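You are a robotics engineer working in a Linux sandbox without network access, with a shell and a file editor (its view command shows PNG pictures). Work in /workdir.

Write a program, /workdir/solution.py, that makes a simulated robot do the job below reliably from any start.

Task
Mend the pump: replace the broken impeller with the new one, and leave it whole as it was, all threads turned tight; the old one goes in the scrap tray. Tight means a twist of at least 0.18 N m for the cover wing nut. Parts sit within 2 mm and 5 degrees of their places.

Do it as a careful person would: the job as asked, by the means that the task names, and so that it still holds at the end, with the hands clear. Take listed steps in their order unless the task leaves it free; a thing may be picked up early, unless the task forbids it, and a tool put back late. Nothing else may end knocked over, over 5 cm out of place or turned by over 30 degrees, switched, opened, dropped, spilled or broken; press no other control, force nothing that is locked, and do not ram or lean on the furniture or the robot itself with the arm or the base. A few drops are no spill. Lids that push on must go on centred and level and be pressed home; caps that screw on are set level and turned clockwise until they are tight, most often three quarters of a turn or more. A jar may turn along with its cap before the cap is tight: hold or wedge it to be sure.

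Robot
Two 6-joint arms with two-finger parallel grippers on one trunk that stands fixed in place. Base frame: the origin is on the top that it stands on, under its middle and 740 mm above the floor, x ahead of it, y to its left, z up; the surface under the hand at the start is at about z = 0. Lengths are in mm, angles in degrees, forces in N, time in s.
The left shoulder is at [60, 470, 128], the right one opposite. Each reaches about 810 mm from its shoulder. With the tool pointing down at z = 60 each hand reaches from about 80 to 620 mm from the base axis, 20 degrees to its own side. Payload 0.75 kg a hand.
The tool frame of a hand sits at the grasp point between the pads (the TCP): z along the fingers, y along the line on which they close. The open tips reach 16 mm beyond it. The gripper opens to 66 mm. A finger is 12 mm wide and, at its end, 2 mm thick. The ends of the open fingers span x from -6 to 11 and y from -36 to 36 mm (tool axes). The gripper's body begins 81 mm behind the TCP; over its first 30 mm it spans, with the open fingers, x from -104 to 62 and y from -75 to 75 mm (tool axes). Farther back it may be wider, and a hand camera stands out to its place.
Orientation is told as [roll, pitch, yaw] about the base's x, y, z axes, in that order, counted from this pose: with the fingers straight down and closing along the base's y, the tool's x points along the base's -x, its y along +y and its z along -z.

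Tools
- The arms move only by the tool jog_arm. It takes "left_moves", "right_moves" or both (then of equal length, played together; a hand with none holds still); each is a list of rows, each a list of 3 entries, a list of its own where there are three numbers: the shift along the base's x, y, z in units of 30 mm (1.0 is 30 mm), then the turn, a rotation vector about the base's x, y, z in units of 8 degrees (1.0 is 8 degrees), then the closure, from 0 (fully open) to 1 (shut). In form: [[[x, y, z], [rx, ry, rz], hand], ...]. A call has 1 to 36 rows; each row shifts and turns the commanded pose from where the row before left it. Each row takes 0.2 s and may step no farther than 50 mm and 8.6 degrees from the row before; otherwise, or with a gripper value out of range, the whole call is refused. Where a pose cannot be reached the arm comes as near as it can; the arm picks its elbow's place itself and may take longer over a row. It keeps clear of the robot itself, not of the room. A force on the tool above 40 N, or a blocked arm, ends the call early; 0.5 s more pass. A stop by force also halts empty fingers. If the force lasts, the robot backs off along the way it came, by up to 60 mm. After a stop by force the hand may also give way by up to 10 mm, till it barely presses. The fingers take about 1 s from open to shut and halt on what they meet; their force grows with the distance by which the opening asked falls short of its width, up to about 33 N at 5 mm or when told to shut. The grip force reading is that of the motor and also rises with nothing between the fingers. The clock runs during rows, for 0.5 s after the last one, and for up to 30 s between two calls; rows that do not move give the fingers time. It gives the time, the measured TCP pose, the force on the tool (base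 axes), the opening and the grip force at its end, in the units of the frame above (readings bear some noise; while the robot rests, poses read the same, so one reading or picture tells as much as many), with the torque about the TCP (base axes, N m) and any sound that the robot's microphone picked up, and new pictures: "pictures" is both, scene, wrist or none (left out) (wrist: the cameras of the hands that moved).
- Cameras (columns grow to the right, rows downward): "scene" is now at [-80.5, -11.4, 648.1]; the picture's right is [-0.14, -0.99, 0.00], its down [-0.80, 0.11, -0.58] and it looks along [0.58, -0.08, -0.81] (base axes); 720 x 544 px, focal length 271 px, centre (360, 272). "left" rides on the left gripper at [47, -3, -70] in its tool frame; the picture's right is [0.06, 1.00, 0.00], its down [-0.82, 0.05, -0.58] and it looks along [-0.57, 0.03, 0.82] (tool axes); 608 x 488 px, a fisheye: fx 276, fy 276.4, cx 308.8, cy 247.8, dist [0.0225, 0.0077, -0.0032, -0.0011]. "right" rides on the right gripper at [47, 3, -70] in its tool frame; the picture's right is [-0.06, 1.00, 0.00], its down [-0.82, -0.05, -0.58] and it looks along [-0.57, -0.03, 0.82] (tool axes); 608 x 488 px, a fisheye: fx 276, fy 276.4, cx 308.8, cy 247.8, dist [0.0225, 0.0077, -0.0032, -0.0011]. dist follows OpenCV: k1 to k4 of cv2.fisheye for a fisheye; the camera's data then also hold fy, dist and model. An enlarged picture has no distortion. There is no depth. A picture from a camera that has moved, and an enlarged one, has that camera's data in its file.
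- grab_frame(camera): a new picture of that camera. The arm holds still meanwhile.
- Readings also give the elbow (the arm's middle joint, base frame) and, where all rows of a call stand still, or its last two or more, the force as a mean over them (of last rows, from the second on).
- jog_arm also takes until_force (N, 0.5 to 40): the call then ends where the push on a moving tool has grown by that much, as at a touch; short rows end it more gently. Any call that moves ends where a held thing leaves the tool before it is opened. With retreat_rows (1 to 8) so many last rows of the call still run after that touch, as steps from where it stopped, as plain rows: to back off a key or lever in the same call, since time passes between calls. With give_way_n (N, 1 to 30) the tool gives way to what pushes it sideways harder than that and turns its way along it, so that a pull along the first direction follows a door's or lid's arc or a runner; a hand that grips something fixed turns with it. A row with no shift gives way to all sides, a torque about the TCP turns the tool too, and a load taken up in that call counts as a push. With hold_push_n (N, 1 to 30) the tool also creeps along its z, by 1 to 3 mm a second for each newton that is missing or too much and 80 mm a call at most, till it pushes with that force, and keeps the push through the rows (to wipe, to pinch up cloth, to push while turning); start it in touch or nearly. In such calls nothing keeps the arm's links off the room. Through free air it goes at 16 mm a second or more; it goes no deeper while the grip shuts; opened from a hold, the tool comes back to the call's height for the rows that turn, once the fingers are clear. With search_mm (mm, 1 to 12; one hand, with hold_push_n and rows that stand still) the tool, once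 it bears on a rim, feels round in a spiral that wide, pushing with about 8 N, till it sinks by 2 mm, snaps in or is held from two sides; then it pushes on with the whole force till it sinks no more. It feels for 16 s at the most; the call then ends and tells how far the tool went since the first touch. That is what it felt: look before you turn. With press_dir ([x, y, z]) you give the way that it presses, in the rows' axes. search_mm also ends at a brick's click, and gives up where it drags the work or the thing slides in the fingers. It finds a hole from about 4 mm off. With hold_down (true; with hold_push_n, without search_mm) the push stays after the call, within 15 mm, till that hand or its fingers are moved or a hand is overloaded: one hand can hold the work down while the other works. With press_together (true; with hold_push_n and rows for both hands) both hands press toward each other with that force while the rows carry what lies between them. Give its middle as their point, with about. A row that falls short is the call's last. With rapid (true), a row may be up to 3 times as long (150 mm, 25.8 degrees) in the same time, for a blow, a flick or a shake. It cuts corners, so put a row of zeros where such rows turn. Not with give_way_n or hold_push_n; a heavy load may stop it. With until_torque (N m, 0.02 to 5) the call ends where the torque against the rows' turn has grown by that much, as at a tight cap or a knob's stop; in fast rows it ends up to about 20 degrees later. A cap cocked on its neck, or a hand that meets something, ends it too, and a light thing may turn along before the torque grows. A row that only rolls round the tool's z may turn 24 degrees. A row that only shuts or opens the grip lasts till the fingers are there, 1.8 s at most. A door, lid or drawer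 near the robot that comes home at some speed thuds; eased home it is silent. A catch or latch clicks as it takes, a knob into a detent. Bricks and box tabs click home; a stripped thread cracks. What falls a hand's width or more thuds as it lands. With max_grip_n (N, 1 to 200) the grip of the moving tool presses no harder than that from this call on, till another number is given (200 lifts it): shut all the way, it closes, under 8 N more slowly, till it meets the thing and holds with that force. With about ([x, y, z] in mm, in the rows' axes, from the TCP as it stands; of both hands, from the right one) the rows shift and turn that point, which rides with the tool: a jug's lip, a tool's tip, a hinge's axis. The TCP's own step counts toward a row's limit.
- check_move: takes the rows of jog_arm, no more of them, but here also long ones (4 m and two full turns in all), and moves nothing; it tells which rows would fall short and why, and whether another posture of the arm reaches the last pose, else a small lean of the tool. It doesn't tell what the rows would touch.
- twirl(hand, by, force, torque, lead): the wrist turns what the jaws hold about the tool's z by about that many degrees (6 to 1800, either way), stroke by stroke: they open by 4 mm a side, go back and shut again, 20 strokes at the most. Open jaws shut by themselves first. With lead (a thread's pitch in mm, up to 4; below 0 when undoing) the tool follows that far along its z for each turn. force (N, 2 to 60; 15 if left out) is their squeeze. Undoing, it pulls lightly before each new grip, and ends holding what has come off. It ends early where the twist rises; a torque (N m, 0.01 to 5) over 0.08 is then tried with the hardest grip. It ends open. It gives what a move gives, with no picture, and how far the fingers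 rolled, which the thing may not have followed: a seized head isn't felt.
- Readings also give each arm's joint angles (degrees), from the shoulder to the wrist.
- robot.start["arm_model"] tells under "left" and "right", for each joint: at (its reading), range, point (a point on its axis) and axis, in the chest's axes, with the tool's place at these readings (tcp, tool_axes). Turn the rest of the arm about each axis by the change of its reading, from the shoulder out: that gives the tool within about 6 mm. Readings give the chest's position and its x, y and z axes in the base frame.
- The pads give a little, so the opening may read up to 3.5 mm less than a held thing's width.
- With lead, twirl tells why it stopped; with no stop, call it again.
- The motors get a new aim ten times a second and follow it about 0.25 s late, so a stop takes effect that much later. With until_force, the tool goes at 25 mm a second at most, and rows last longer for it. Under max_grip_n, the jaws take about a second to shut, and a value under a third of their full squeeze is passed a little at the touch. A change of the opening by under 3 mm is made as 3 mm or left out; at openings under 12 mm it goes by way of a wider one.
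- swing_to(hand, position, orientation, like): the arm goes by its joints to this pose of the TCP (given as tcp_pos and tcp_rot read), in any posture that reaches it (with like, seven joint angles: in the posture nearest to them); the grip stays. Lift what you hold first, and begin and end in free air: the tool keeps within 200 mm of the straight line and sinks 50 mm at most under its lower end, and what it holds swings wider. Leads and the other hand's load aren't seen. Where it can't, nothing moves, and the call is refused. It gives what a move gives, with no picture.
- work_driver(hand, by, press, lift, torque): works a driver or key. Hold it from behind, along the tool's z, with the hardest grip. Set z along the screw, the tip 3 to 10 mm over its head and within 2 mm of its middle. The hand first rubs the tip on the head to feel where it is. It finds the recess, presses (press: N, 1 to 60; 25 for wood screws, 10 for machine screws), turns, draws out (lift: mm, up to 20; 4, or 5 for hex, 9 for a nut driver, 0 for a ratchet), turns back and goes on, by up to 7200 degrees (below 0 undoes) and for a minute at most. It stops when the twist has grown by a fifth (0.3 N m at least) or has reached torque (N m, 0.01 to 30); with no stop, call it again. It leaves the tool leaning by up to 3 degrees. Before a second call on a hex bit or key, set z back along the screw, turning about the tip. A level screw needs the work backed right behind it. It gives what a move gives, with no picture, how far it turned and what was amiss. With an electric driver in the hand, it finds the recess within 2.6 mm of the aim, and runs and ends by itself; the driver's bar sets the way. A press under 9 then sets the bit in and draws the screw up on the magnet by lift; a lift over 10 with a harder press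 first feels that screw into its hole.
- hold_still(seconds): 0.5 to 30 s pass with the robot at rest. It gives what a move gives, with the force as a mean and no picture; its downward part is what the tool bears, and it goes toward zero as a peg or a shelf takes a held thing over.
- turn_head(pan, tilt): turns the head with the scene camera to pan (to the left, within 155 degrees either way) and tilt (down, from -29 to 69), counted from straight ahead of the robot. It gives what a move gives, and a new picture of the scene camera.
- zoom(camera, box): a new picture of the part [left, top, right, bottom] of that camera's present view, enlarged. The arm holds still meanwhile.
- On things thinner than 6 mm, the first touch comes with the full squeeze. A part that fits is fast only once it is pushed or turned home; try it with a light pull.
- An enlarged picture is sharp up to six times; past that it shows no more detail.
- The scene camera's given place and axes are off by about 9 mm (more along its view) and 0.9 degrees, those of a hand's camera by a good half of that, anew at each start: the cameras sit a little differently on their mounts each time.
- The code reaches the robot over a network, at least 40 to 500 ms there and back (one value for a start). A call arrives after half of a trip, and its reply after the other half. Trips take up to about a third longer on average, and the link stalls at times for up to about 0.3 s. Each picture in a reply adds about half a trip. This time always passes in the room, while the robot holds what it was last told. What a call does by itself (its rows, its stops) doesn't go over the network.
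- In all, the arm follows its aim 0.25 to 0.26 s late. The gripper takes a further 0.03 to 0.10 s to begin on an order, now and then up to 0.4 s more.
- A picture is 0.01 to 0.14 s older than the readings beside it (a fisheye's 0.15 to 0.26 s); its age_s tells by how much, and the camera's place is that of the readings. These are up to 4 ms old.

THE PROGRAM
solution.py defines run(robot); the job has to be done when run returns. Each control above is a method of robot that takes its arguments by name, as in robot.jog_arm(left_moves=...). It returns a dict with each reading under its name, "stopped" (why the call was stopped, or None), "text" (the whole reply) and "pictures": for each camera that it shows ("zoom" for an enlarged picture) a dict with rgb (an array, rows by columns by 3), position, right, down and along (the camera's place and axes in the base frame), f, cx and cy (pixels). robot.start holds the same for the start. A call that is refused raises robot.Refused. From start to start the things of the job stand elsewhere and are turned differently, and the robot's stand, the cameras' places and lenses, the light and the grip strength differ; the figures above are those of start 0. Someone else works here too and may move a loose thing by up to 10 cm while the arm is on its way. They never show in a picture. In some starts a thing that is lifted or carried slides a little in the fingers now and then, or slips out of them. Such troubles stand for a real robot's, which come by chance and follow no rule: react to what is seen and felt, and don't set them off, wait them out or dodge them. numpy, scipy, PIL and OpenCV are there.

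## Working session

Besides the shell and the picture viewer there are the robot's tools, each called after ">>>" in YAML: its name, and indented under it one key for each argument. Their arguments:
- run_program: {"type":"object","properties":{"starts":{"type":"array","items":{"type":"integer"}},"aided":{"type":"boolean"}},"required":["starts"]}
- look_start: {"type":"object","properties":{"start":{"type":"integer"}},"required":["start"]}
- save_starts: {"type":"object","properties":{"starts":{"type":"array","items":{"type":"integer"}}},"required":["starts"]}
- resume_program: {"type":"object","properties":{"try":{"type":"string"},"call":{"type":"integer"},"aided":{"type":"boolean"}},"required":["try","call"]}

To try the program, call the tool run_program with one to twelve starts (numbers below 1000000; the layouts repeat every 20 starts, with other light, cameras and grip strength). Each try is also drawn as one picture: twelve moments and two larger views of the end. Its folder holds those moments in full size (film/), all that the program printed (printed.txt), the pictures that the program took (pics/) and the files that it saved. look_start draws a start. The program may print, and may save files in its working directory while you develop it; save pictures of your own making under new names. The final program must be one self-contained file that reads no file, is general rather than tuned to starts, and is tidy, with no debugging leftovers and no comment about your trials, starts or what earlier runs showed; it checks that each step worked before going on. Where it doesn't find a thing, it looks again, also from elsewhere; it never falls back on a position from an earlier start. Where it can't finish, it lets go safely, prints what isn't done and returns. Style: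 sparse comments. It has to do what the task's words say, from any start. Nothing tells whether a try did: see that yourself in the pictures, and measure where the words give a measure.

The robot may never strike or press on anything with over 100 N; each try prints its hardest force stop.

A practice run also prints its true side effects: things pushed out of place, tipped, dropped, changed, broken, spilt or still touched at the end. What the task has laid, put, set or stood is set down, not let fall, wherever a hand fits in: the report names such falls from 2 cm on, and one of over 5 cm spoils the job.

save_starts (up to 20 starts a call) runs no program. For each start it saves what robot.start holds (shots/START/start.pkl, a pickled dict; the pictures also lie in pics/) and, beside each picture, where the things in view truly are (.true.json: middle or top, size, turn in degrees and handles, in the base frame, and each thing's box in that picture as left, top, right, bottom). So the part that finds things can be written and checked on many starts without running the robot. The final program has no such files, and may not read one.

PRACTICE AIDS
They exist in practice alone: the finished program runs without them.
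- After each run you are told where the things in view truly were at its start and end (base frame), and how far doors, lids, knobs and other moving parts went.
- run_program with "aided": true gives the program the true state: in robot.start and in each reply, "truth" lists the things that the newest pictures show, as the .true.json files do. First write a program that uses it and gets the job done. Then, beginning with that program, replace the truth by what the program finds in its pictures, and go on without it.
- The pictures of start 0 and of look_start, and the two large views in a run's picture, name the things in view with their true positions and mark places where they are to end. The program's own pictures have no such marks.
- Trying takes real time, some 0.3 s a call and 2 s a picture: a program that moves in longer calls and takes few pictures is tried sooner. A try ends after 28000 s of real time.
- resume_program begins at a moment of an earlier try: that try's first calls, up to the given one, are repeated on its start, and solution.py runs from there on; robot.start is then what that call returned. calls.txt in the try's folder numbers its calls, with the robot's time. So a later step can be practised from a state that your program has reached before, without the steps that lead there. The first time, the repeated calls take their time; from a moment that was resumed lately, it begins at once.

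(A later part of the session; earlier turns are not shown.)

```bash
cd /workdir && cat src/g_job.py
```

```text
from f_find import *

BEARING, TIGHT = 0.13, 0.34
FEELERS = ((0, 0), (0, 0), (1, 0), (-1, 0), (0, 1), (0, -1), (2, 0), (-2, 0))


class Job(Bench):
    def steps(self):
        outer = self.nuts + [self.cover, self.screen, self.cap]
        return ([('find the pump, the new impeller and the scrap tray', self.get_ready, None)]
                + [('take off the ' + part.name, self.take_off, part) for part in outer]
                + [('put the broken impeller in the scrap tray', self.scrap, self.old)]
                + [('fit the ' + part.name, self.mount, part) for part in [self.new] + outer[::-1]])

    def get_ready(self, _):
        for hand in self.hands:
            hand.park()
        for thing in (self.pump, self.tray, self.new):
            self.need(thing)
        for hand in sorted(self.hands, key=lambda hand: -hand.distance(self.pump.T)):
            if not hand.calibrated:
                self.other(hand).park()
                hand.calibrate(self.pump.items(), self.pump.T, hand.circle(apply(self.pump.T, [0, 0, 110])))
            if not hand.calibrated:
                self.pump.lost = True
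                raise Failed('the %s camera does not make out the pump' % hand.side)

    def hover(self, hand, part, goal):
        self.other(hand).park()
        hand.opening = part.opening
        hand.travel(above(goal, max(part.height - part.tip + 14, 168 - goal[2] if goal[2] > 70 else 30)))

    def hover_at_seat(self, hand, part, yaw=None):
        self.hover(hand, part, hand.spec_on(part, self.seat(part), yaw))

    def grip(self, hand, part, T, goal):
        over = above(goal, part.height - part.tip + (12 if part is self.old else 5))
        hand.move(over)
        hand.settle(over, within=(1.5, 3, 1.5, 3))
        hand.glide(goal)
        if hand.spec()[2] > goal[2] + 3.5:
            note('short', hand.spec() - goal, hand.force)
            raise Failed('the fingers do not get down to the ' + part.name)
        hand.settle(goal, within=(0.7, 1.1, 1, 2), tries=5)
        hand.ease()
        hand.jaws(0)
        note('grip', part.name, hand.width, hand.spec() - goal, hand.trims)
        if abs(hand.width - part.width) > 3:
            raise Failed('the fingers missed the ' + part.name)
        hand.part, hand.grasp = part, inv(hand.tool()) @ T

    def release(self, hand):
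        part, hand.part = hand.part, None
        hand.ease()
        T, here = hand.tool() @ hand.grasp, hand.spec()
        hand.jaws(part.opening)
        hand.move(above(here, max(part.height - part.tip + 14, 164 - here[2] if T[2, 3] > 50 else 30)))
        return T

    def take_off(self, part):
        if part.local is not None:
            able = self.able_hands(part, self.seat(part))
            self.detach(next((hand for hand in able if self.free_spot(part, [hand]) is not None), able[0]), part)
        for hand in self.hands:
            if hand.part is part:
                self.lay(hand, self.free_spot(part, [hand]))
        self.need(part)

    def detach(self, hand, part):
        {Nut: self.unscrew, Cap: self.pull_cap}.get(type(part), self.lift_out)(hand, part)

    def lift_out(self, hand, part):
        self.hover_at_seat(hand, part)
        T = self.sight_pump(hand) @ part.local
        self.grip(hand, part, T, hand.spec_on(part, T))
        if hand.rise(part.entry + 4) > 8:
            raise Failed('the %s sticks' % part.name)
        part.local = None

    def pick(self, hand, part):
        for _ in range(3):
            try:
                self.hover(hand, part, self.stance(hand, part, hand.bearing(part.T[:3, 3])))
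            except Stopped as stop:
                raise self.miss(part) from stop
            T = self.sight_part(hand, part, part.T, 24)
            if T is None:
                raise self.miss(part)
            part.T, part.vouched = levelled(T, part.tip), True
            goal = self.stance(hand, part, hand.spec()[5])
            if norm(goal[:2] - hand.spec()[:2]) < 9 and norm(goal[3:5] - hand.spec()[3:5]) < 6:
                break
        self.grip(hand, part, part.T, goal)
        hand.rise(15)

    def lay(self, hand, p):
        part = hand.part
        if p is None:
            raise Failed('there is no free place for the ' + part.name)
        self.other(hand).park()
        hand.travel(above(hand.spec_for(pose(p), hand.grasp, 1), 45))
        self.sight_held(hand)
        goal = hand.spec_for(pose(p), hand.grasp, 1)
        hand.move(above(goal, 8))
        hand.settle(above(goal, 8), within=(3, 1.5, 1.2, 5))
        hand.glide(above(goal, -2))
        note('lay', part.name, hand.spec() - goal)
        if hand.spec()[2] > goal[2] + 5.5:
            raise Failed('something lies under the ' + part.name)
        part.T = upright(np.r_[self.release(hand)[:2, 3], p[2]], heading(tool_pose(goal) @ hand.grasp))
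        T = self.sight_part(hand, part, part.T, 10)
        part.T, part.lost = part.T if T is None else levelled(T), T is None

    def fetch(self, hand, part):
        """Gets the part squarely into this hand, by way of the other one and the table if need be."""
        other = self.other(hand)
        for _ in range(4):
            if other.part is part:
                self.lay(other, self.free_spot(part, self.hands))
            elif hand.part is part:
                if self.sight_held(hand) and hand.holds_squarely():
                    return
                self.lay(hand, self.free_spot(part, [hand]))
            self.pick(other if hand.distance(self.need(part)) > 565 else hand, part)
        raise Failed('the %s does not come squarely into the fingers' % part.name)

    def scrap(self, part):
        hand = min(self.hands, key=lambda hand: hand.distance(self.need(self.tray)))
        if part.local is not None:
            self.lift_out(self.hand_for(part, self.tray.T), part)
        if not self.in_tray(part):
            self.fetch(hand, part)
            self.other(hand).park()
            hand.travel(above(hand.spec_for(self.tray.T, hand.grasp, 1), 130))
            view = hand.look()
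            view.blinds.append((part.shape, hand.tool() @ hand.grasp))
            found = scan(view, self.tray.items(), self.tray.T, [8, 8, 2, 0.5, 0.5, 5], 24, (0, -6, 6))
            keep('tray', view, T=found.T, quality=found.quality)
            note('tray', round(found.quality, 2), gap(found.T, self.tray.T))
            if found.quality < GOOD or not self.tray.has_its_colour(view, found.T):
                raise self.miss(self.tray)
            self.tray.T = levelled(found.T)
            self.lay(hand, apply(self.tray.T, [0, 0, 4]))
        if not self.in_tray(part):
            raise Failed('the broken impeller is not in the scrap tray')

    def in_tray(self, part):
        if any(hand.part is part for hand in self.hands):
            return False
        return np.abs(apply(inv(self.tray.T), self.need(part)[:3, 3])[:2]).max() < 42

    def brace(self, hand):
        """Lays the shut fingers across the housing's rim, clear of the studs, and presses the pump down."""
        centre, out, best = self.pump.T[:3, 3], rz(hand.bearing(self.pump.T[:3, 3])), -np.inf
        for side in np.arange(-32, 33, 4.0):
            p = centre + out @ [-np.sqrt(41 ** 2 - side ** 2), side, 105]
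            studs = (apply(self.pump.T, [[60, 0, 0], [-60, 0, 0]]) - p) @ out
            room = min(abs(across) if along < 10 else 99 for along, across, _ in studs)
            merit = min(room, 22) - abs(side) / 200 - np.abs(apply(inv(self.pump.T), p)[:2] / (80, 60)).max()
            if merit > best:
                best, spot = merit, p
        contact = (11.5, 0, 4)
        far, near, down = (hand.flat_joints(spot + d, contact) for d in (out @ [-60, 0, 70], [0, 0, 18], [0, 0, -2]))
        hand.jaws(0)
        hand.venture(far)
        hand.venture(near)
        if norm(apply(hand.tool(), contact) - spot - [0, 0, 18]) > 7:
            raise Failed('the holding hand does not get over the rim')
        hand.venture(down)
        for force in (8, 15, 20, 24):
            hand.bear(-force, tip=contact)
            note('brace', force, apply(hand.tool(), contact) - spot, hand.force)
            if norm(hand.force) > 25:
                break
        if abs(apply(hand.tool(), contact)[2] - spot[2]) > 6:
            raise Failed('the holding hand is not on the rim')

    def pull_cap(self, hand, cap):
        holder = self.other(hand)
        yaw = holder.bearing(self.pump.T[:3, 3])
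        yaw = hand.bearing(self.pump.T[:3, 3]) + np.clip(wrap(yaw - hand.bearing(self.pump.T[:3, 3])), -155, 155)
        self.hover_at_seat(hand, cap, yaw)
        self.sight_pump(hand)
        self.brace(holder)
        T = self.sight_pump(hand) @ cap.local
        self.grip(hand, cap, T, hand.spec_on(cap, T, yaw))
        start = hand.spec()
        for force in range(9, 38, 4):
            hand.bear(force)
            note('pull', force, hand.spec() - start, hand.force, hand.width, holder.force, holder.tool()[2, 3])
            if hand.spec()[2] > start[2] + 9:
                break
        hand.move(above(start, 58))
        if not self.sight_held(hand):
            raise Failed('the red cap has not come off')
        cap.local = None
        holder.park()

    def stroke_yaw(self, hand, T, sense):
        """Where the tool has to stand for a long stroke with the wings between the fingers."""
        start = hand.bearing(T[:3, 3]) - 70 * sense
        return start + wrap(heading(T) - start, 180)

    def sight_nut(self, hand, nut, T):
        """Finds a nut on its stud; the pump is taken to have moved along with it."""
        seen = self.sight_part(hand, nut, T, 6, (1.5, 1.5, 1, 0.3, 0.3, 10))
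        if seen is None:
            raise Failed('the wing nut is not to be seen on its stud')
        seen = levelled(seen, 5)
        self.pump.T = pose((seen[:3, 3] - apply(self.pump.T, nut.seat[:3, 3])) * [1, 1, 0]) @ self.pump.T
        self.note_nut(nut, seen)
        return seen

    def regrip(self, hand, nut, T, sense):
        hand.jaws(nut.opening)
        hand.roll(self.stroke_yaw(hand, T, sense) - hand.spec()[5])
        T, yaw = self.sight_nut(hand, nut, T), hand.spec()[5]
        yaw += wrap(heading(T) - yaw, 180)
        yaw += 180 * sense * (abs(yaw - hand.bearing(T[:3, 3])) > 165)
        hand.settle(hand.spec_on(nut, nut.off_the_cover(T), yaw), within=(0.8, 1.1, 1.3, 2.5), tries=6)
        hand.ease()
        hand.jaws(0)
        return T

    def wind(self, hand, yaw, step, force=0.0):
        """Turns the tool to this yaw in steps; tells whether the twist has risen on the way."""
        for _ in range(int(abs(yaw - hand.spec()[5]) / step) + 1):
            hand.bear(force, np.clip(yaw - hand.spec()[5], -step, step))
            if abs(hand.moment[2]) > BEARING:
                return True
        return False

    def stroke(self, hand, nut, T, sense, step):
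        """Turns the nut until the wrist stands a quarter turn past its middle, or the twist rises."""
        start = hand.spec()
        bears = self.wind(hand, hand.bearing(start) + 90 * sense, step)
        turned = hand.spec()[5] - start[5]
        nut.undone += turned / 360
        note('stroke', round(turned), hand.width, (hand.spec() - start)[:5], hand.moment[2], hand.trims, 'z', T[2, 3] - 110)
        T = T @ upright((0, 0, turned / 360), wrap(hand.spec()[5] - heading(T), 180))
        self.note_nut(nut, T)
        return T, bears

    def comes_free(self, hand):
        """Pulls more lightly than would tip the pump, and on for as long as the tool follows."""
        start = hand.spec()
        while hand.spec()[2] < start[2] + 10:
            share = hand.bear(6.5)
            note('tug', share, hand.spec() - start, hand.force)
            if share < 0.3 or hand.force[2] < -11:
                if hand.spec()[2] > start[2] + 1.5:
                    hand.bear(-2)
                hand.ease()
                return False
        return True

    def reach_nut(self, hand, nut, sense):
        self.hover_at_seat(hand, nut, self.stroke_yaw(hand, self.seat(nut), sense))
        T = self.sight_nut(hand, nut, self.sight_pump(hand) @ nut.local)
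        self.grip(hand, nut, T, hand.spec_on(nut, nut.off_the_cover(T), self.stroke_yaw(hand, T, sense)))
        hand.part = None
        return T

    def note_nut(self, nut, T):
        nut.local = upright((nut.seat[0, 3], 0, T[2, 3]), heading(T) - heading(self.pump.T))

    def unscrew(self, hand, nut):
        T = self.reach_nut(hand, nut, 1)
        for _ in range(20):
            T, _ = self.stroke(hand, nut, T, 1, 25 if nut.undone < 0.1 else 65)
            if max(nut.undone, T[2, 3] - nut.level) > nut.thread - 0.7 and self.comes_free(hand):
                hand.part, hand.grasp, nut.local = nut, nut.grasp, None
                return
            T = self.regrip(hand, nut, T, 1)
        raise Failed('the wing nut does not come off')

    def line_up(self, hand, part, spec):
        """Sights the held part and its seat from a little beside the spec."""
        self.other(hand).park()
        hand.travel(spec + np.r_[rz(spec[5])[:2, 0] * min(8 + 0.7 * part.radius, 32), 0, 0, 0, 0])
        if not (self.sight_held(hand) and hand.holds_squarely()):
            self.lay(hand, self.free_spot(part, [hand]))
            raise Failed('the %s lay askew in the fingers' % part.name)
        seat = self.sight_pump(hand) @ part.seat
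        return self.sight_stud(hand, seat) if isinstance(part, Nut) else seat

    def approaches(self, hand, part, yaw=None):
        """Brings the held part down onto its guide, each time a little elsewhere; yields the tool's spec at the seat."""
        period = 1 if isinstance(part, Nut) else part.period
        clear = max(part.entry, 118 - part.level) + 10
        for dx, dy in FEELERS:
            seat = self.line_up(hand, part, above(hand.spec_for(self.seat(part), hand.grasp, period, yaw), clear + 6))
            goal = hand.spec_for(seat, hand.grasp, period, yaw)
            goal[:3] += rz(goal[5]) @ [1.1 * dx, 1.1 * dy, 0]
            over = above(goal, part.entry + 2.5)
            hand.move(above(goal, clear))
            hand.glide(above(over, 1))
            miss = hand.settle(over, hand.grasp[:3, 3], (0.35, 0.9, 0.7, 0.45 if part is self.cover else 2))
            hand.glide(above(goal, part.entry - part.bite))
            note('approach', part.name, (dx, dy), round(miss, 2), hand.trims, gap(hand.tool() @ hand.grasp, tool_pose(goal) @ hand.grasp), hand.force)
            keep('touch', hand.peer(apply(seat, [0, 0, 10]), 1.1 * part.radius + 12), tool=hand.tool(), grasp=hand.grasp, seat=seat)
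            yield goal
            hand.rise(goal[2] + clear - hand.spec()[2])
        raise Failed('the %s does not go on' % part.name)

    def sight_stud(self, hand, seat):
        T = seat @ up(-Nut.level)
        view = hand.peer(apply(T, [0, 0, 116]), 15)
        view.blinds.append((hand.part.shape, hand.tool() @ hand.grasp))
        cover = [(self.cover.shape, self.pump.T @ self.cover.local)]
        found = max((fit([view], [(self.pump.stud, pose())], pose((x, y, 0)) @ T, [1, 1] + [0.01] * 4, (0.8, 0.5, 0.4), cover)
                     for x, y in itertools.product((0, -0.8, 0.8, -1.6, 1.6), repeat=2)), key=quality)
        keep('stud', view, T=found.T, quality=found.quality)
        note('stud', round(found.quality, 2), gap(found.T, T))
        return (found.T if found.quality > GOOD else T) @ up(Nut.level)

    def mount(self, part):
        if part.local is not None:
            hand = self.hand_for(part, self.seat(part))
            if isinstance(part, Nut):
                return self.tighten(hand, part, self.reach_nut(hand, part, -1))
            self.hover_at_seat(hand, part)
            if self.sits(hand, part):
                return None
            self.detach(hand, part)
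        holding = [hand for hand in self.hands if hand.part is part]
        hand = self.hand_for(part, holding[0].tool() if holding else self.need(part))
        self.fetch(hand, part)
        return {Nut: self.screw_on, Cap: self.press_cap}.get(type(part), self.slide_on)(hand, part)

    def push(self, hand, height, forces):
        """Presses harder and harder until the tool has come down to this height."""
        for force in forces:
            if hand.spec()[2] < height:
                break
            hand.bear(-force)
            note('push', force, round(hand.spec()[2] - height, 2), hand.force, hand.width, hand.spec())
        return hand.spec()[2] < height

    def slide_on(self, hand, part):
        for goal in self.approaches(hand, part):
            if self.push(hand, goal[2] + part.entry - 2.8, (3, 6)):
                hand.glide(above(goal, -0.5))
                note('down', hand.spec() - goal, hand.force)
                if self.push(hand, goal[2] + 1.5, (5, 9, 13)):
                    break
        self.confirm(hand, part)

    def press_cap(self, hand, cap):
        for goal in self.approaches(hand, cap):
            if self.push(hand, goal[2] + 4.5, (4, 8)) and self.snap_home(hand):
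                break
        self.confirm(hand, cap)

    def snap_home(self, hand):
        self.link.heard = ''
        for force in range(10, 35, 4):
            hand.bear(-force)
            note('press', force, hand.spec(), hand.force, hand.width)
            if 'snap' in self.link.heard or 'click' in self.link.heard:
                return True
        hand.ease()
        return not self.comes_free(hand)

    def confirm(self, hand, part):
        part.local = part.seat @ spun(heading(inv(self.pump.T) @ self.release(hand)))
        if not self.sits(hand, part):
            raise Failed('the %s does not sit in its place' % part.name)

    def sits(self, hand, part):
        T = self.sight_part(hand, part, self.pump.T @ part.local, 12, (3, 3, 2, 1.5, 1.5, 5))
        if T is None:
            self.sight_pump(hand)
            raise Failed('the %s is not to be seen in its place' % part.name)
        part.local = inv(self.pump.T) @ T
        part.local = inv(self.sight_pump(hand, part)) @ T
        note('seated', part.name, gap(part.local, part.seat), wrap(heading(part.local), part.period))
        off, turned = gap(part.local, part.seat), part is not self.new and abs(wrap(heading(part.local), part.period)) > 4.5
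        if norm(off[:2]) > 2.4 or off[2] > 1.8 or lean(part.local) > 3 or turned:
            return False
        part.local = part.seat @ spun(heading(part.local))
        return True

    def screw_on(self, hand, nut):
        middle = hand.bearing(self.seat(nut)[:3, 3])
        for goal in self.approaches(hand, nut, middle + 160):
            hand.bear(-3.5)
            note('rests', hand.spec() - goal)
            cocked = self.wind(hand, middle - 160, 55, -3.5)
            note('started', cocked, hand.spec() - goal, hand.force, hand.moment)
            if cocked:
                hand.roll(middle + 160 - hand.spec()[5])
            if not self.comes_free(hand):
                break
        hand.part, T = None, hand.tool() @ hand.grasp
        nut.undone = nut.thread + (hand.spec()[5] - middle - 160) / 360
        self.note_nut(nut, T)
        self.tighten(hand, nut, self.regrip(hand, nut, levelled(T, 5), -1))

    def tighten(self, hand, nut, T):
        for _ in range(20):
            T, bears = self.stroke(hand, nut, T, -1, 18 if nut.undone < 0.8 else 65)
            if bears and self.pull_tight(hand):
                break
            T = self.regrip(hand, nut, T, -1)
        else:
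            raise Failed('the wing nut does not get tight')
        note('tight', nut.undone)
        hand.roll(3)
        hand.jaws(nut.opening)
        hand.move(above(hand.spec(), 35))
        if nut.undone > 0.8:
            self.unscrew(hand, nut)
            raise Failed('the wing nut jams before it is down on the cover')

    def pull_tight(self, hand):
        """Turns on in small steps while the twist shows that the nut bears on the cover."""
        twists = [hand.moment[2]]
        while abs(hand.q[5]) < 160 and len(twists) < 20 and (len(twists) < 3 or max(twists[-2:]) > BEARING):
            hand.roll(-6)
            twists.append(hand.moment[2])
            if min(twists[-2:]) > TIGHT - 0.05 and twists[-1] > TIGHT:
                note('twists', np.array(twists), hand.width)
                return True
        note('twists short', np.array(twists), hand.width)
        hand.ease()
        return False

    def recover(self):
        """After a mishap: notes what has been dropped, lets go of what is fixed, and comes clear."""
        for hand in sorted(self.hands, key=lambda hand: bool(hand.way_back)):
            part = hand.part
            if part and part.local is None:
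                hand.jaws(0)
                if hand.width < part.width - 5:
                    part.T, part.lost, hand.part = upright(hand.tool()[:3, 3] * [1, 1, 0]), True, None
            else:
                hand.part = None
            if hand.way_back:
                hand.park()
            elif hand.spec()[2] < 170:
                hand.ease()
                if not hand.part and hand.opening == 0:
                    hand.jaws(hand.width + 14)
                hand.rise(175 - hand.spec()[2])

    def persist(self, step, part, tries=5):
        for attempt in range(tries):
            try:
                if attempt:
                    self.recover()
                step(part)
                return True
            except (Failed, self.link.robot.Refused) as why:
                print('Trouble:', why)
                note('TROUBLE', why)
        return False

    def finish(self, _):
        for hand in self.hands:
            if hand.part:
                self.lay(hand, self.free_spot(hand.part, [hand]))
            hand.park()


def run(robot):
    job = Job(robot)
    steps = job.steps()
    while steps and job.persist(*steps[0][1:]):
        del steps[0]
    if steps:
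        job.persist(lambda _: job.recover(), None, 2)
        print('Not done: ' + '; '.join(text for text, _, _ in steps))
    job.persist(job.finish, None, 3)
```

```bash
cd /workdir && cat src/x_dev.py src/y_run.py; cat lg; cat tmp/ed.py; cat tmp/sm.py; cat tmp/an.py; cat tmp/v5.py; cat tmp/xa.py
```

```text
import pickle, os, time
np.set_printoptions(suppress=True, linewidth=200, precision=2)
DEV = dict(n=0, t=0.0, views=[], truth=None)


def note(*a):
    with open('log.txt', 'a') as f:
        print('[%d %.0f]' % (DEV['n'], DEV['t']), *a, file=f)


class Spy:
    def __init__(self, robot, start=None):
        self._robot, self.start = robot, start or robot.start

    def __getstate__(self):
        return {'start': self.start}

    def __getattr__(self, name):
        if name.startswith('_'):
        thing = getattr(self._robot, name)
        if name == 'Refused':
            return thing

        def call(**k):
            DEV['n'] += 1
            r = thing(**k)
            DEV['t'] = r.get('t', DEV['t'])
            DEV['last'] = r
            if r.get('truth'):
                DEV['truth'] = r['truth']
            if r.get('stopped'):
                note('STOPPED', name, r['stopped'])
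            for line in r.get('text', '').split('\n'):
                if line and 'stops so far' not in line and 'joints allow' not in line and 'of its own' not in line and not line.startswith(('t:', 'left_', 'right_', 'chest', 'head', 'taken', 'stopped')):
                    note('TEXT', line[:200], r.get('heard'))
            return r
        return call


def keep(tag, view, **extra):
    os.makedirs('views', exist_ok=True)
    d = dict(view.__dict__)
    d.pop('image'), d.pop('_maps')
    d['blinds'] = [(s.__dict__, T) for s, T in d['blinds']]
    d['rgb'] = cv2.imencode('.jpg', d['rgb'], [cv2.IMWRITE_JPEG_QUALITY, 96])[1]
    pickle.dump((d, extra, DEV['truth']), open('views/%04d_%s.pkl' % (DEV['n'], tag), 'wb'))
    return view


class _P(pickle.Pickler):
    def persistent_id(self, o):
        if isinstance(o, type) and globals().get(o.__name__) is o and o.__module__ == Spy.__module__:
            return o.__name__


class _U(pickle.Unpickler):
    def persistent_load(self, name):
        return globals()[name]


def checkpoint(tag, state):
    _P(open('ck_%s.pkl' % tag, 'wb'), 2).dump((DEV['n'], state))
    note('CHECKPOINT', tag)


def restore(path):
    DEV['n'], state = _U(open(path, 'rb')).load()
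    return state


def run(robot):
    t0 = time.time()
    if RESUME:
        job, k = restore(RESUME); job.link.robot._robot = robot
        for h in job.hands: h.read(robot.start)
    else:
        job, k = Job(Spy(robot)), 0
    steps = job.steps(); bad = None
    for k in range(k, min(len(steps), UNTIL)):
        note('STEP', k, steps[k][0], 'wall %.0f' % (time.time() - t0))
        if not job.persist(*steps[k][1:], tries=TRIES):
            bad = steps[k][0]; break
        checkpoint('%02d' % (k + 1), (job, k + 1))
    if bad: print('Not done:', bad)
    if FINISH:
        if bad: job.persist(lambda _: job.recover(), None, 2)
        job.persist(job.finish, None, 3)
    note('END wall %.0f' % (time.time() - t0))
#!/bin/bash
# lg run [from step] [to step] [exclude regex]
f=$(ls /workdir/runs/$1*/log.txt | head -1)
grep -v "joints allow\|of its own\|CHECKPOINT" $f | awk -v a=${2:-0} -v b=${3:-99} '/ STEP /{s=$4} s>=a&&s<=b' | grep -Ev "${4:-xxxx}" | sed -E 's/([0-9]\.[0-9]{2})[0-9]+/\1/g; s/ +/ /g; s/\[ /[/g; s/ \]/]/g' | cut -c1-170
import re
class F:
    def __init__(s,name): s.p='/workdir/src/'+name+'.py'; s.t=open(s.p).read()
    def sub(s,a,b,n=1):
        assert s.t.count(a)>=1,('missing',a); assert n==0 or s.t.count(a)==n,('count',a,s.t.count(a)); s.t=s.t.replace(a,b); return s
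    def span(s,name):
        a=s.t.index('    def %s('%name); m=re.search(r'\n+(    def |def |class )',s.t[a+5:]); return a,(a+5+m.start() if m else len(s.t.rstrip('\n')))
    def rep(s,name,new):
        a,b=s.span(name); new=new.strip('\n')
        s.t=s.t[:a]+new+s.t[b:] if new else s.t[:a].rstrip('\n')+s.t[b:]; return s
    def before(s,name,new):
        a,_=s.span(name); s.t=s.t[:a]+new.strip('\n')+'\n\n'+s.t[a:]; return s
    def save(s): open(s.p,'w').write(s.t)
import re,glob,sys,collections
num=lambda s:[float(x) for x in re.findall(r'-?\d+\.?\d*(?:e-?\d+)?',s)]
for f in sorted(glob.glob('runs/%s*/log.txt'%sys.argv[1])):
    L=[l.split('] ',1)[1].strip() for l in open(f) if l.startswith('[') and '] ' in l]
    g=lambda p:[l for l in L if l.startswith(p)]
    q=lambda p:min([num(l)[0] for l in g(p) if num(l)[0]>.3] or [9])
    print(f.split('/')[1][4:],'q pump %.2f part %.2f held %.2f stud %.2f'%(q('pump'),q('part'),q('held'),q('stud')),
      'app',len(g('approach')),'seatz',[round(num(l)[2],1) for l in g('seated')],'tight',[round(num(l)[0],2) for l in g('tight')],
      'tw',[num(l)[-2] for l in g('twists [')],'pull',[int(num(l)[0]) for l in g('pull')][-1:],'press',[int(num(l)[0]) for l in g('press')][-1:],
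      'snd',''.join(l.split()[2][0] for l in g('TEXT heard')),'ex',len(g('examine')),'T',len(g('TROUBLE')))
import re,glob,sys
num=lambda s:[float(x) for x in re.findall(r'-?\d+\.?\d*(?:e-?\d+)?',s)]
for f in sorted(glob.glob('runs/%s*/log.txt'%sys.argv[1])):
    last=''
    for l in open(f):
        if '] ' not in l: continue
        b=l.split('] ',1)[1]
        if b.startswith('part wing') and last.startswith('stroke'):
            n=num(b)
            if abs(n[6])>3 or n[1]**2+n[2]**2>4: print(f[5:16],l.split(']')[0],n,'after',num(last)[:2])
        if b.startswith('held'):
            n=num(b)
            if n[1]**2+n[2]**2+n[3]**2>4 or abs(n[4])>2.5 or abs(n[5])>2.5 or (abs(n[6])>4 and 'cap' not in b and 'broken' not in b): print(f[5:16],l.split(']')[0],b[:12],n)
        if not b.startswith(('trim','settled')): last=b
from c1 import *
import glob,re
from multiprocessing import Pool
def work(r):
    j=Job(R(0));out=[];ims=[]
    for p in j.nuts+[j.cover]:p.local=None
    lines=[l for l in open(r+'/log.txt') if ' approach ' in l]
    for l,v in zip(lines,views(r[5:],'touch')):
        if 'approach cover' not in l: continue
        e=v.extra;C=e['tool']@e['grasp']
        fc=fit([v],j.cover.items(),C,[2,2,1,1,3,2]);C2=fc.T
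        v.blinds.append((j.cover.shape,C2))
        P=e['seat']@up(-105)
        f=fit([v],j.pump.items(),P,[2,2,.5,.15,.15,1],(2,1.2,.8,.5))
        Rz=e['tool'][:3,:3]
        d=gap(f.T@up(105),P@up(105));a=gap(C,P@up(105));m=gap(C2,f.T@up(105))
        out.append('%s q%.2f/%.2f pump-shift(tool) %s %.1f  aim %s  true miss %s'%(r[-10:].replace('_start',' '),fc.quality,f.quality,(Rz.T@d[:3]).round(1),d[5],(Rz.T@a[:3]).round(1),(Rz.T@m[:3])[:2].round(1)))
        if r[-2:] in('77','58') and len(ims)<2: ims.append(draw(v,carried(j.pump.items(),f.T),k=3,crop=40))
    return out,ims
with Pool(6) as p:
    ims=[]
    for s,i in p.map(work,sorted(glob.glob('runs/03[68]_*')+glob.glob('runs/040_*'))):
        ims+=i
        for x in s: print(re.sub(' +',' ',x))
sheet(ims,'tmp/a.jpg',2,900)
_restore = restore
def restore(path):
    job, k = _restore(path)
    job.cover.local = job.cover.seat
    for h in job.hands: h.aim = None; h.opening = 50
    return job, k
```

```bash
cd /workdir && cat tmp/c1.py | head -50; time python3 tmp/v5.py | cut -c1-150
```

```text
import sys,time;sys.path.insert(0,'src');sys.path.insert(0,'.')
from dev import *
import solution as S
from solution import *
S.keep=lambda tag,view,**k:None;S.note=print
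class R:
    def __init__(s,k): s.start=pickle.load(open('shots/%d/start.pkl'%k,'rb'))
def load(run,k,side):
    j=Job(R(k));h=j.hands[side=='right'];out=[]
    for p in sorted(glob.glob('runs/%s/pics/*_%s.png'%(run,side)))[1:9]:
        pic=loadpic(p);T=camera_pose(pic)@inv(h.given_mount);sp=tool_spec(T,h.bearing(T[:3,3]));q=h.solve(sp);out.append((q,pic))
    return j,h,out
if __name__=='__main__':
  for run,k,p,yaw in (('022_start5',5,None,-97),):
    v=views(run,'examine')[0];T=v.extra['T'];m=np.array([0,0,87.]);pump=upright(v.on_plane(v.project(apply(T,m)),87)-m,heading(T));print(pump[:3,3])
    for side in ('left','right'):
        j,h,shots=load(run,k,side);h.find_fingers([s[1] for s in shots]);items=j.pump.items();ims=[]
        for q,pic in shots:
            view=View(pic,h.tool(q)@h.mount,[(finger_solids(66),h.tool(q))]);res=[]
            for name,f in (('slide',lambda:slide(view,items,pump,76,5)),('sweep',lambda:sweep(view,items,[pump],48,5))):
                t=time.time();st=f();t1=time.time()
                fs=[fit([view],items,T,[30,30,30,6,6,6],(6,4,3,2,1.2,.8,.5)) for T in st];b=max(fs,key=lambda f:f.quality)
                b2=fit([view],items,b.T,[30,30,30,6,6,6],(6,4,3,2,1.2,.8,.5))
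                res.append('%s %s -> %.2f %s %.1f %.1f'%(name,np.round([f.quality for f in fs],2),b2.quality,gap(b2.T@up(100),pump@up(100)).round(),t1-t,time.time()-t1))
            print(side,*res);ims.append(draw(view,carried(items,b2.T)))
        sheet(ims,'tmp/a_%s.jpg'%side,4,450)
36 21 q0.82/0.96 pump-shift(tool) [ 0. -0.6 0.2] -0.4 aim [-0.3 0.1 -9. ] true miss [-0.3 0.7]
36 43 q0.80/0.97 pump-shift(tool) [-0.2 -0.2 -1.4] -0.3 aim [ -0.3 0.2 -10.5] true miss [-0.1 0.3]
36 44 q0.73/0.88 pump-shift(tool) [ 0.4 0.7 -0.9] 0.0 aim [ 0.5 -0.3 -7.1] true miss [ 0.1 -1.1]
36 47 q0.80/0.91 pump-shift(tool) [ 0.2 0.6 -0.5] 0.2 aim [ 0.1 0.2 -10.5] true miss [ 0.1 -0.5]
36 48 q0.77/0.99 pump-shift(tool) [ 0.1 0.5 -1.7] 0.2 aim [ -0. 0.2 -10.3] true miss [-0.2 -0.4]
36 49 q0.83/0.85 pump-shift(tool) [ 0. -1.1 -0.6] 0.2 aim [-0.1 -0.4 -8.3] true miss [-0.2 0.8]
36 50 q0.86/0.93 pump-shift(tool) [-0.2 0.6 -0.8] -0.1 aim [-0.2 -0.2 -9.7] true miss [ 0.7 -0.9]
36 51 q0.68/0.83 pump-shift(tool) [ 0.1 0.5 -0.8] 0.1 aim [ 0.3 0.6 -7. ] true miss [0.1 0.1]
36 52 q0.85/0.79 pump-shift(tool) [ 0.1 0.6 -0.3] -0.1 aim [ 0.6 0.1 -9. ] true miss [ 0.3 -0.4]
36 53 q0.83/1.00 pump-shift(tool) [-0.4 0.7 -0.1] -0.1 aim [-0.3 -0.1 -8.4] true miss [ 0.1 -0.8]
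36 57 q0.85/0.97 pump-shift(tool) [ 0.3 -0.2 -0.9] -0.2 aim [ -1.3 0.4 -11.5] true miss [1.1 0.8]
38 54 q0.76/0.94 pump-shift(tool) [ 0.1 0.9 -1.1] -0.3 aim [ 0. -0. -8.6] true miss [-0.2 -1.1]
38 55 q0.79/0.98 pump-shift(tool) [-0.1 -0.3 -0.8] 0.1 aim [ 0.2 0.3 -7.9] true miss [0.3 0.5]
38 56 q0.85/0.99 pump-shift(tool) [-0.3 0.5 -0.8] -0.1 aim [ 0.1 -0.4 -8.6] true miss [ 0.3 -0.8]
38 57 q0.37/0.92 pump-shift(tool) [ 0.6 -0. -0.3] -0.3 aim [ -0.2 0.1 -12.4] true miss [ 0.9 -0.2]
38 57 q0.53/0.95 pump-shift(tool) [ 0.2 0.3 -0.5] -0.3 aim [-1.4 0.9 -9.5] true miss [ 1.4 -0.1]
38 57 q0.38/0.95 pump-shift(tool) [ 0.3 0.3 -0.4] -0.3 aim [ 1.9 0.6 -7. ] true miss [ 4.5 -0.3]
38 58 q0.83/0.84 pump-shift(tool) [ 0. -0.4 -0.5] 0.0 aim [ 0. -0.3 -9.4] true miss [0. 0.2]
38 59 q0.84/0.88 pump-shift(tool) [ 0.2 0.5 -0.2] -0.1 aim [ -0.6 0.3 -10. ] true miss [-0.8 -0.2]
38 60 q0.85/0.99 pump-shift(tool) [ 0.5 -0.1 -0. ] 0.6 aim [ 0.3 -0.3 -7.9] true miss [-0.1 -0.2]
38 61 q0.81/0.83 pump-shift(tool) [ 0.3 0.8 -1.4] -0.3 aim [ -1.2 0.6 -10.1] true miss [-0.8 -0.2]
38 62 q0.86/0.86 pump-shift(tool) [-0.6 -0.2 -0.2] -0.2 aim [ 0.2 -0.1 -9.5] true miss [0.6 0. ]
38 65 q0.83/0.99 pump-shift(tool) [-0.2 -0.3 0.2] 0.2 aim [-0. -0.5 -7.7] true miss [ 0.2 -0.1]
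38 66 q0.81/0.89 pump-shift(tool) [-0.4 0.2 0.3] -0.3 aim [ 0.3 -0.4 -5.9] true miss [ 0.8 -0.6]
38 75 q0.83/0.97 pump-shift(tool) [-0.7 0.2 0. ] 0.1 aim [ -0.2 -0.6 -10.4] true miss [ 0.4 -0.8]
40 63 q0.88/0.99 pump-shift(tool) [-0. 0.3 -0.3] -0.1 aim [ 0.5 -0.3 -8.6] true miss [ 0.5 -0.6]
40 64 q0.72/0.97 pump-shift(tool) [-0.2 0.2 0.1] 0.0 aim [ 0.5 -0.1 -7.4] true miss [ 0.6 -0.3]
40 67 q0.89/0.99 pump-shift(tool) [-0.7 0.8 0.1] 0.1 aim [ 0.4 -0.2 -9.5] true miss [ 1.2 -1.1]
40 68 q0.83/0.88 pump-shift(tool) [-0.1 0.3 0.1] -0.1 aim [ 0. -0.4 -8. ] true miss [ 0. -0.8]
40 69 q0.89/0.88 pump-shift(tool) [-0.5 0.2 -0.7] -0.2 aim [-0.1 -0.1 -9.5] true miss [ 0.4 -0.4]
40 70 q0.82/0.97 pump-shift(tool) [0.1 0.5 0.2] -0.1 aim [ -0.1 0.3 -10.1] true miss [-0.3 -0.2]
40 71 q0.84/0.90 pump-shift(tool) [-0.2 0.1 -0.7] -0.1 aim [ 0.6 -0.7 -10. ] true miss [ 1.1 -0.8]
40 73 q0.83/0.99 pump-shift(tool) [-0.6 -0. -0.1] -0.1 aim [-0.2 -0.4 -8.2] true miss [ 0.4 -0.4]
40 77 q0.78/1.00 pump-shift(tool) [-0.2 0. -0.1] 0.0 aim [ 0.5 0.8 -12.4] true miss [2.1 0.8]
40 77 q0.80/1.00 pump-shift(tool) [-0.4 0.2 -0.7] -0.0 aim [ -1.2 1. -13. ] true miss [1.5 0.9]
40 77 q0.81/1.00 pump-shift(tool) [-0.2 0.4 -0.4] -0.1 aim [ -0.3 0.9 -12.5] true miss [1.9 0.7]
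40 77 q0.37/0.89 pump-shift(tool) [ 0.2 0.4 -0.5] 0.0 aim [ -0.9 2. -15.1] true miss [-0.4 2.5]
40 77 q0.79/1.00 pump-shift(tool) [-0.4 0.7 -0.8] -0.0 aim [ 0.4 0.5 -13.1] true miss [ 2. -0.1]
40 77 q0.81/1.00 pump-shift(tool) [-0.6 0.5 -0.8] -0.1 aim [ -2.1 -0.1 -11.5] true miss [ 0.6 -0.4]
40 78 q0.89/0.93 pump-shift(tool) [-0.2 -0.4 -0.8] -0.1 aim [-0.2 0.3 -8.7] true miss [0. 0.8]
real	0m2.931s
user	0m3.747s
sys	0m0.673s
```

```bash
cd /workdir && ./lg 040_start77 10 10 "trim " | head -90
```

```text
[643 1166] STEP 10 fit the cover wall 1877
[643 1166] stance [140.88 -169.09 35.2 0. 0. 78.1] 0.9 s
[645 1174] part cover 0.83 [-0.21 1.1 1.19 -0.19 -0.02 -0.03]
[645 1174] stance [140.66 -167.92 36.39 0. 0. 78.07] 0.6 s
[646 1177] settled 0 [-0.15 -0.02 -0.2 -0.03 0.08 0.12]
[654 1187] settled 5 [-0.06 0.41 -0.08 0.37 0.19 0.07]
[656 1190] grip cover 30.9 [0.06 -0.1 0.57 -0.36 -0.14 -0.15] 5
[659 1193] held cover 0.9 [0.41 0.02 0.27 0.02 0.21 -0.04] width 30.9
[661 1200] held cover 0.81 [0. -0.1 0.16 0.08 0.04 -0.03] width 30.9
[662 1200] pump 0.78 [-0.19 0.3 1.32 0.1 -0.07 0.1]
[666 1208] settled 1 [0.06 -0.3 0.68 0.09 0.03 0.21]
[668 1211] approach cover (0, 0) 0.86 1 [-0.53 0.66 12.39 0.58 -0.21 0.08] [10.3 17.8 5.2]
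[670 1213] push 3 0.99 [5.1 9.1 18.7] 30.9 [348.89 -17.94 154.23 0.46 -0.15 2.25]
[671 1214] push 6 0.92 [0.9 2.5 14.4] 30.9 [348.97 -17.98 154.15 0.44 -0.14 2.25]
[675 1220] held cover 0.83 [1.43 -0.23 -0.37 0.59 3.29 -0.] width 30.9
[676 1220] pump 0.79 [-0.01 -0.18 0.53 0.05 -0.1 0.01]
[681 1229] settled 2 [-0.21 -0.16 -0.25 -0.03 0.06 0.01]
[683 1232] approach cover (0, 0) 0.75 2 [0.41 0.86 13.03 0.3 -0.15 0.01] [8.8 16.2 6.4]
[685 1234] push 3 2.13 [-5.9 -8.6 2.3] 30.9 [348.7 -18.26 154.4 0.86 -3.32 2.4]
[686 1235] push 6 2.05 [3.9 4.3 16.2] 30.9 [348.72 -18.14 154.32 0.86 -3.31 2.4]
[690 1241] held cover 0.84 [2.29 -0.07 -0.53 0.2 5.39 -0.11] width 30.9
[693 1248] held cover 0.89 [-0.09 0.05 -0.1 0.03 -0.11 0.13] width 30.9
[694 1251] settled 0 [0.03 -1.3 -0.87 -0.03 0.23 0.05]
[696 1254] lay cover [0.07 1.61 0.57 0.46 -0.18 -0.06]
[700 1258] part cover 0.86 [0.05 -0.55 -0.24 -0.26 -0.05 0.]
[700 1258] TROUBLE the cover lay askew in the fingers
[708 1270] stance [141.11 -167.44 35.26 0. 0. 78.] 0.4 s
[710 1272] part cover 0.83 [-0.23 0.44 1.18 -0.18 0.02 -0.01]
[710 1272] stance [140.89 -166.93 36.44 0. 0. 77.99] 0.3 s
[711 1275] settled 0 [-0.06 -0.73 0.01 -0.14 -0.03 -0.28]
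[714 1279] settled 0 [-0. -0.64 -0.66 -0.1 0.01 0.07]
[716 1282] grip cover 30.9 [-0.56 0.43 0.42 0.02 0.18 -0.18] 0
[719 1285] held cover 0.9 [-0.02 0.83 0.3 -0.05 0.11 0.01] width 30.9
[721 1292] held cover 0.81 [0.24 -0.03 0.66 -0.01 0.25 3.61] width 30.9
[722 1292] pump 0.76 [0.2 0.2 0.93 0.18 -0.12 0.07]
[735 1312] settled 10 [0.13 0.83 -1.06 0.14 0. -0.02]
[737 1314] approach cover (0, 0) 2.4 10 [0.06 0.8 12.47 0.3 -0.15 0.04] [10.7 17.8 5.6]
[739 1317] push 3 0.09 [3.5 7.5 10.7] 30.9 [349.7 -17.25 153.32 0.54 -0.46 5.92]
[740 1318] push 6 -3.3 [5.6 9.1 15.4] 31.3 [349.73 -17.21 149.94 0.16 -0.33 5.96]
[742 1321] down [-0.16 0.94 7.4 0.63 -0.35 0.] [9.9 16.5 6.2]
[743 1322] push 5 5.79 [-0.4 -0.3 11.9] 31.3 [349.4 -17.44 150.12 0.9 -0.76 6.03]
[744 1324] push 9 5.12 [2.8 5.7 15.4] 31.5 [349.2 -17.17 149.45 0.79 -0.78 6.11]
[745 1325] push 13 2.41 [5.5 10.4 23.7] 31.8 [348.5 -16.3 146.74 0.73 -0.67 6.5]
[749 1330] held cover 0.84 [0.92 -1.66 -1.25 3.83 1.34 3.28] width 31.3
[750 1330] pump 0.76 [0.2 -0.16 0.53 0.16 -0.08 -0.09]
[763 1350] settled 10 [-0.01 -0.68 -0.56 -0.19 -0.1 0.05]
[765 1352] approach cover (0, 0) 1.96 10 [0.16 0.8 15.23 0.7 -0.29 -0.05] [8.5 13.9 8.]
[767 1355] push 3 4.17 [-3.8 -8.2 4.] 30.8 [350.16 -19.43 155.88 4.51 -1.5 9.13]
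[768 1356] push 6 1.58 [4.6 7.3 16.7] 31.1 [350.27 -19.22 153.29 4.52 -1.5 9.22]
[772 1362] held cover 0.83 [3.58 0.41 -1.38 -0.54 7.95 1.12] width 31.1
[775 1369] held cover 0.86 [-0.12 0.05 -0.03 -0.1 -0.1 0.09] width 31.1
[776 1372] settled 0 [-0.1 -0.37 -0.07 0.09 -0.13 0.29]
[778 1374] lay cover [0.46 1.25 0.41 0.19 0.01 -0.12]
[782 1378] part cover 0.85 [-0.6 -0.76 -0.54 -0.46 0.04 -0.22]
[782 1378] TROUBLE the cover lay askew in the fingers
[790 1390] stance [141.05 -168.64 34.96 0. 0. 68.78] 0.3 s
[792 1393] part cover 0.83 [0.44 1.06 1.36 -0.13 0.03 -0.18]
[792 1393] stance [141.46 -167.52 36.33 0. 0. 69.6] 0.3 s
[793 1395] settled 0 [-0.09 0.29 0.44 0.26 -0.1 -0.06]
[796 1399] settled 0 [-0.19 0.06 0.01 0.17 -0.07 -0.02]
[798 1402] grip cover 30.9 [-0.43 -0.26 -0.39 -0.28 0.33 0.01] 0
[801 1405] held cover 0.89 [0.11 0.48 0.14 -0.03 0.19 -0.09] width 30.9
[803 1412] held cover 0.81 [-0.01 -0.07 0.14 0.07 0.04 -0.01] width 30.9
[804 1412] pump 0.77 [-0.25 -0.16 0.4 0.1 -0.09 0.07]
[808 1420] settled 1 [0.23 -0.02 -0.76 -0.02 0.1 0.03]
[810 1422] approach cover (0, 0) 0.85 1 [-0.43 0.35 13.11 0.35 -0.18 -0.04] [8.7 17. 8.7]
[812 1425] push 3 2.06 [-6.4 -10.7 1.9] 30.9 [347.98 -18.78 153.26 0.55 0.06 2.34]
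[813 1426] push 6 1.95 [6.6 11.1 21.] 30.9 [348.01 -18.76 153.15 0.59 -0.02 2.34]
[817 1432] held cover 0.81 [1.27 -0.16 -0.4 0.42 3.07 -0.04] width 30.9
[818 1432] pump 0.77 [-0.36 0.14 0.45 0.12 -0.08 0.02]
[831 1451] settled 10 [-0.19 -1.06 -0.6 -0.08 -0.23 -0.09]
[833 1454] approach cover (0, 0) 3.08 10 [1.47 -0.18 11.62 0.12 -0.33 -0.05] [11.3 17.1 4.8]
[835 1456] push 3 -4.28 [-0.5 0.8 3.5] 30.9 [349.62 -19.41 146.72 0.5 -2.94 2.29]
[837 1459] down [1.37 -0.55 2.75 0.1 -0.22 -0.06] [11. 16.5 3.3]
[838 1460] push 5 -2.29 [2.3 4.7 11.6] 30.9 [348.32 -19.52 139.81 0.59 -2.86 2.36]
[842 1464] part cover 0.78 [0.59 -0.92 -0.24 0.08 0.17 -0.34]
[843 1464] pump 0.82 [0.18 -0.31 -0.05 0.08 -0.17 0.03]
[843 1464] seated cover [-0.62 -0.4 -0.19 -0.14 -0.26 179.64] -0.35
```

```bash
cd /workdir && cat > tmp/t1.py <<'E'
import re,glob,numpy as np
np.set_printoptions(suppress=True,precision=3,linewidth=200)
num=lambda s:[float(x) for x in re.findall(r'-?\d+\.?\d*(?:e-?\d+)?',s)]
rows=[]
for f in glob.glob('runs/03[68]_*/log.txt')+glob.glob('runs/040_*/log.txt'):
    prev=None
    for l in open(f):
        if '] ' not in l: continue
        b=l.split('] ',1)[1]
        if b.startswith('trim'):
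            n=np.array(num(b))
            if len(n)<12: prev=None;continue
            if prev is not None: rows.append(np.r_[n[:12],prev[:12]])
            prev=n
        else: prev=None
R=np.array(rows);print(R.shape)
for j in range(6):
    d,e,pd,pe=R[:,j],R[:,6+j],R[:,12+j],R[:,18+j]
    still=np.abs(d)<0.021
    for name,m in (('prev+',pd>0.02),('prev-',pd<-0.02),('prev0',np.abs(pd)<0.021)):
        k=still&m; print(j,'still',name,k.sum(),'mean %.3f sd %.3f'%(e[k].mean(),e[k].std()),'pcts',np.percentile(e[k],[5,25,50,75,95]))
    for name,m in (('+',d>0.02),('-',d<-0.02)):
        k=m; print(j,'move',name,k.sum(),'mean %.3f sd %.3f'%(e[k].mean(),e[k].std()),'pcts',np.percentile(e[k],[5,25,50,75,95]))
E
python3 tmp/t1.py; grep -n "swing_to\|jog_arm" runs/040_start77/calls.txt | sed -n '660,668p' | cut -c1-200
```

```text
(1258, 24)
0 still prev+ 15 mean 0.043 sd 0.046 pcts [-0.    0.01  0.02  0.07  0.13]
0 still prev- 20 mean -0.023 sd 0.034 pcts [-0.1   -0.04  -0.015  0.     0.012]
0 still prev0 1213 mean 0.000 sd 0.018 pcts [-0.03 -0.01  0.    0.01  0.03]
0 move + 5 mean -0.020 sd 0.059 pcts [-0.076 -0.06  -0.03  -0.02   0.068]
0 move - 5 mean 0.008 sd 0.053 pcts [-0.048 -0.04  -0.01   0.06   0.076]
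1 still prev+ 152 mean 0.101 sd 0.142 pcts [-0.02   0.01   0.03   0.15   0.414]
1 still prev- 73 mean -0.079 sd 0.084 pcts [-0.216 -0.11  -0.05  -0.03  -0.016]
1 still prev0 587 mean -0.006 sd 0.018 pcts [-0.04 -0.02 -0.01 -0.    0.02]
1 move + 154 mean 0.010 sd 0.160 pcts [-0.213 -0.107  0.     0.117  0.27 ]
1 move - 292 mean 0.061 sd 0.149 pcts [-0.195 -0.05   0.09   0.17   0.25 ]
2 still prev+ 75 mean 0.073 sd 0.147 pcts [-0.096 -0.01   0.04   0.165  0.283]
2 still prev- 27 mean -0.039 sd 0.204 pcts [-0.347 -0.125 -0.05   0.015  0.207]
2 still prev0 985 mean -0.014 sd 0.085 pcts [-0.11 -0.04 -0.01  0.01  0.06]
2 move + 109 mean -0.014 sd 0.229 pcts [-0.336 -0.19  -0.02   0.14   0.364]
2 move - 62 mean -0.037 sd 0.215 pcts [-0.368 -0.18  -0.015  0.105  0.289]
3 still prev+ 114 mean 0.019 sd 0.078 pcts [-0.103 -0.02  -0.     0.06   0.15 ]
3 still prev- 102 mean -0.018 sd 0.071 pcts [-0.129 -0.05  -0.01   0.     0.1  ]
3 still prev0 594 mean -0.003 sd 0.051 pcts [-0.1  -0.02  0.    0.01  0.09]
3 move + 253 mean -0.008 sd 0.140 pcts [-0.23  -0.12  -0.01   0.1    0.214]
3 move - 195 mean -0.027 sd 0.139 pcts [-0.263 -0.12  -0.03   0.08   0.2  ]
4 still prev+ 75 mean 0.026 sd 0.148 pcts [-0.218 -0.02   0.01   0.1    0.261]
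4 still prev- 78 mean -0.065 sd 0.166 pcts [-0.315 -0.128 -0.035  0.01   0.153]
4 still prev0 781 mean 0.004 sd 0.125 pcts [-0.19 -0.03  0.    0.05  0.2 ]
4 move + 169 mean 0.007 sd 0.193 pcts [-0.27  -0.15   0.01   0.13   0.336]
4 move - 155 mean 0.047 sd 0.206 pcts [-0.333 -0.08   0.09   0.205  0.323]
5 still prev+ 145 mean 0.033 sd 0.070 pcts [-0.03  -0.01   0.     0.06   0.168]
5 still prev- 171 mean -0.039 sd 0.070 pcts [-0.21 -0.06 -0.01  0.    0.03]
5 still prev0 398 mean -0.002 sd 0.031 pcts [-0.05 -0.01 -0.    0.01  0.05]
5 move + 272 mean 0.028 sd 0.148 pcts [-0.195 -0.09   0.02   0.15   0.264]
5 move - 272 mean -0.025 sd 0.146 pcts [-0.265 -0.14  -0.015  0.08   0.2  ]
840:840 1463.1 s jog_arm
841:841 1464.5 s swing_to
844:844 1472.7 s jog_arm
845:845 1477.1 s jog_arm
847:847 1479.8 s swing_to
848:848 1481.1 s swing_to
849:849 1482.4 s swing_to
850:850 1483.9 s swing_to
851:851 1485.1 s swing_to
```

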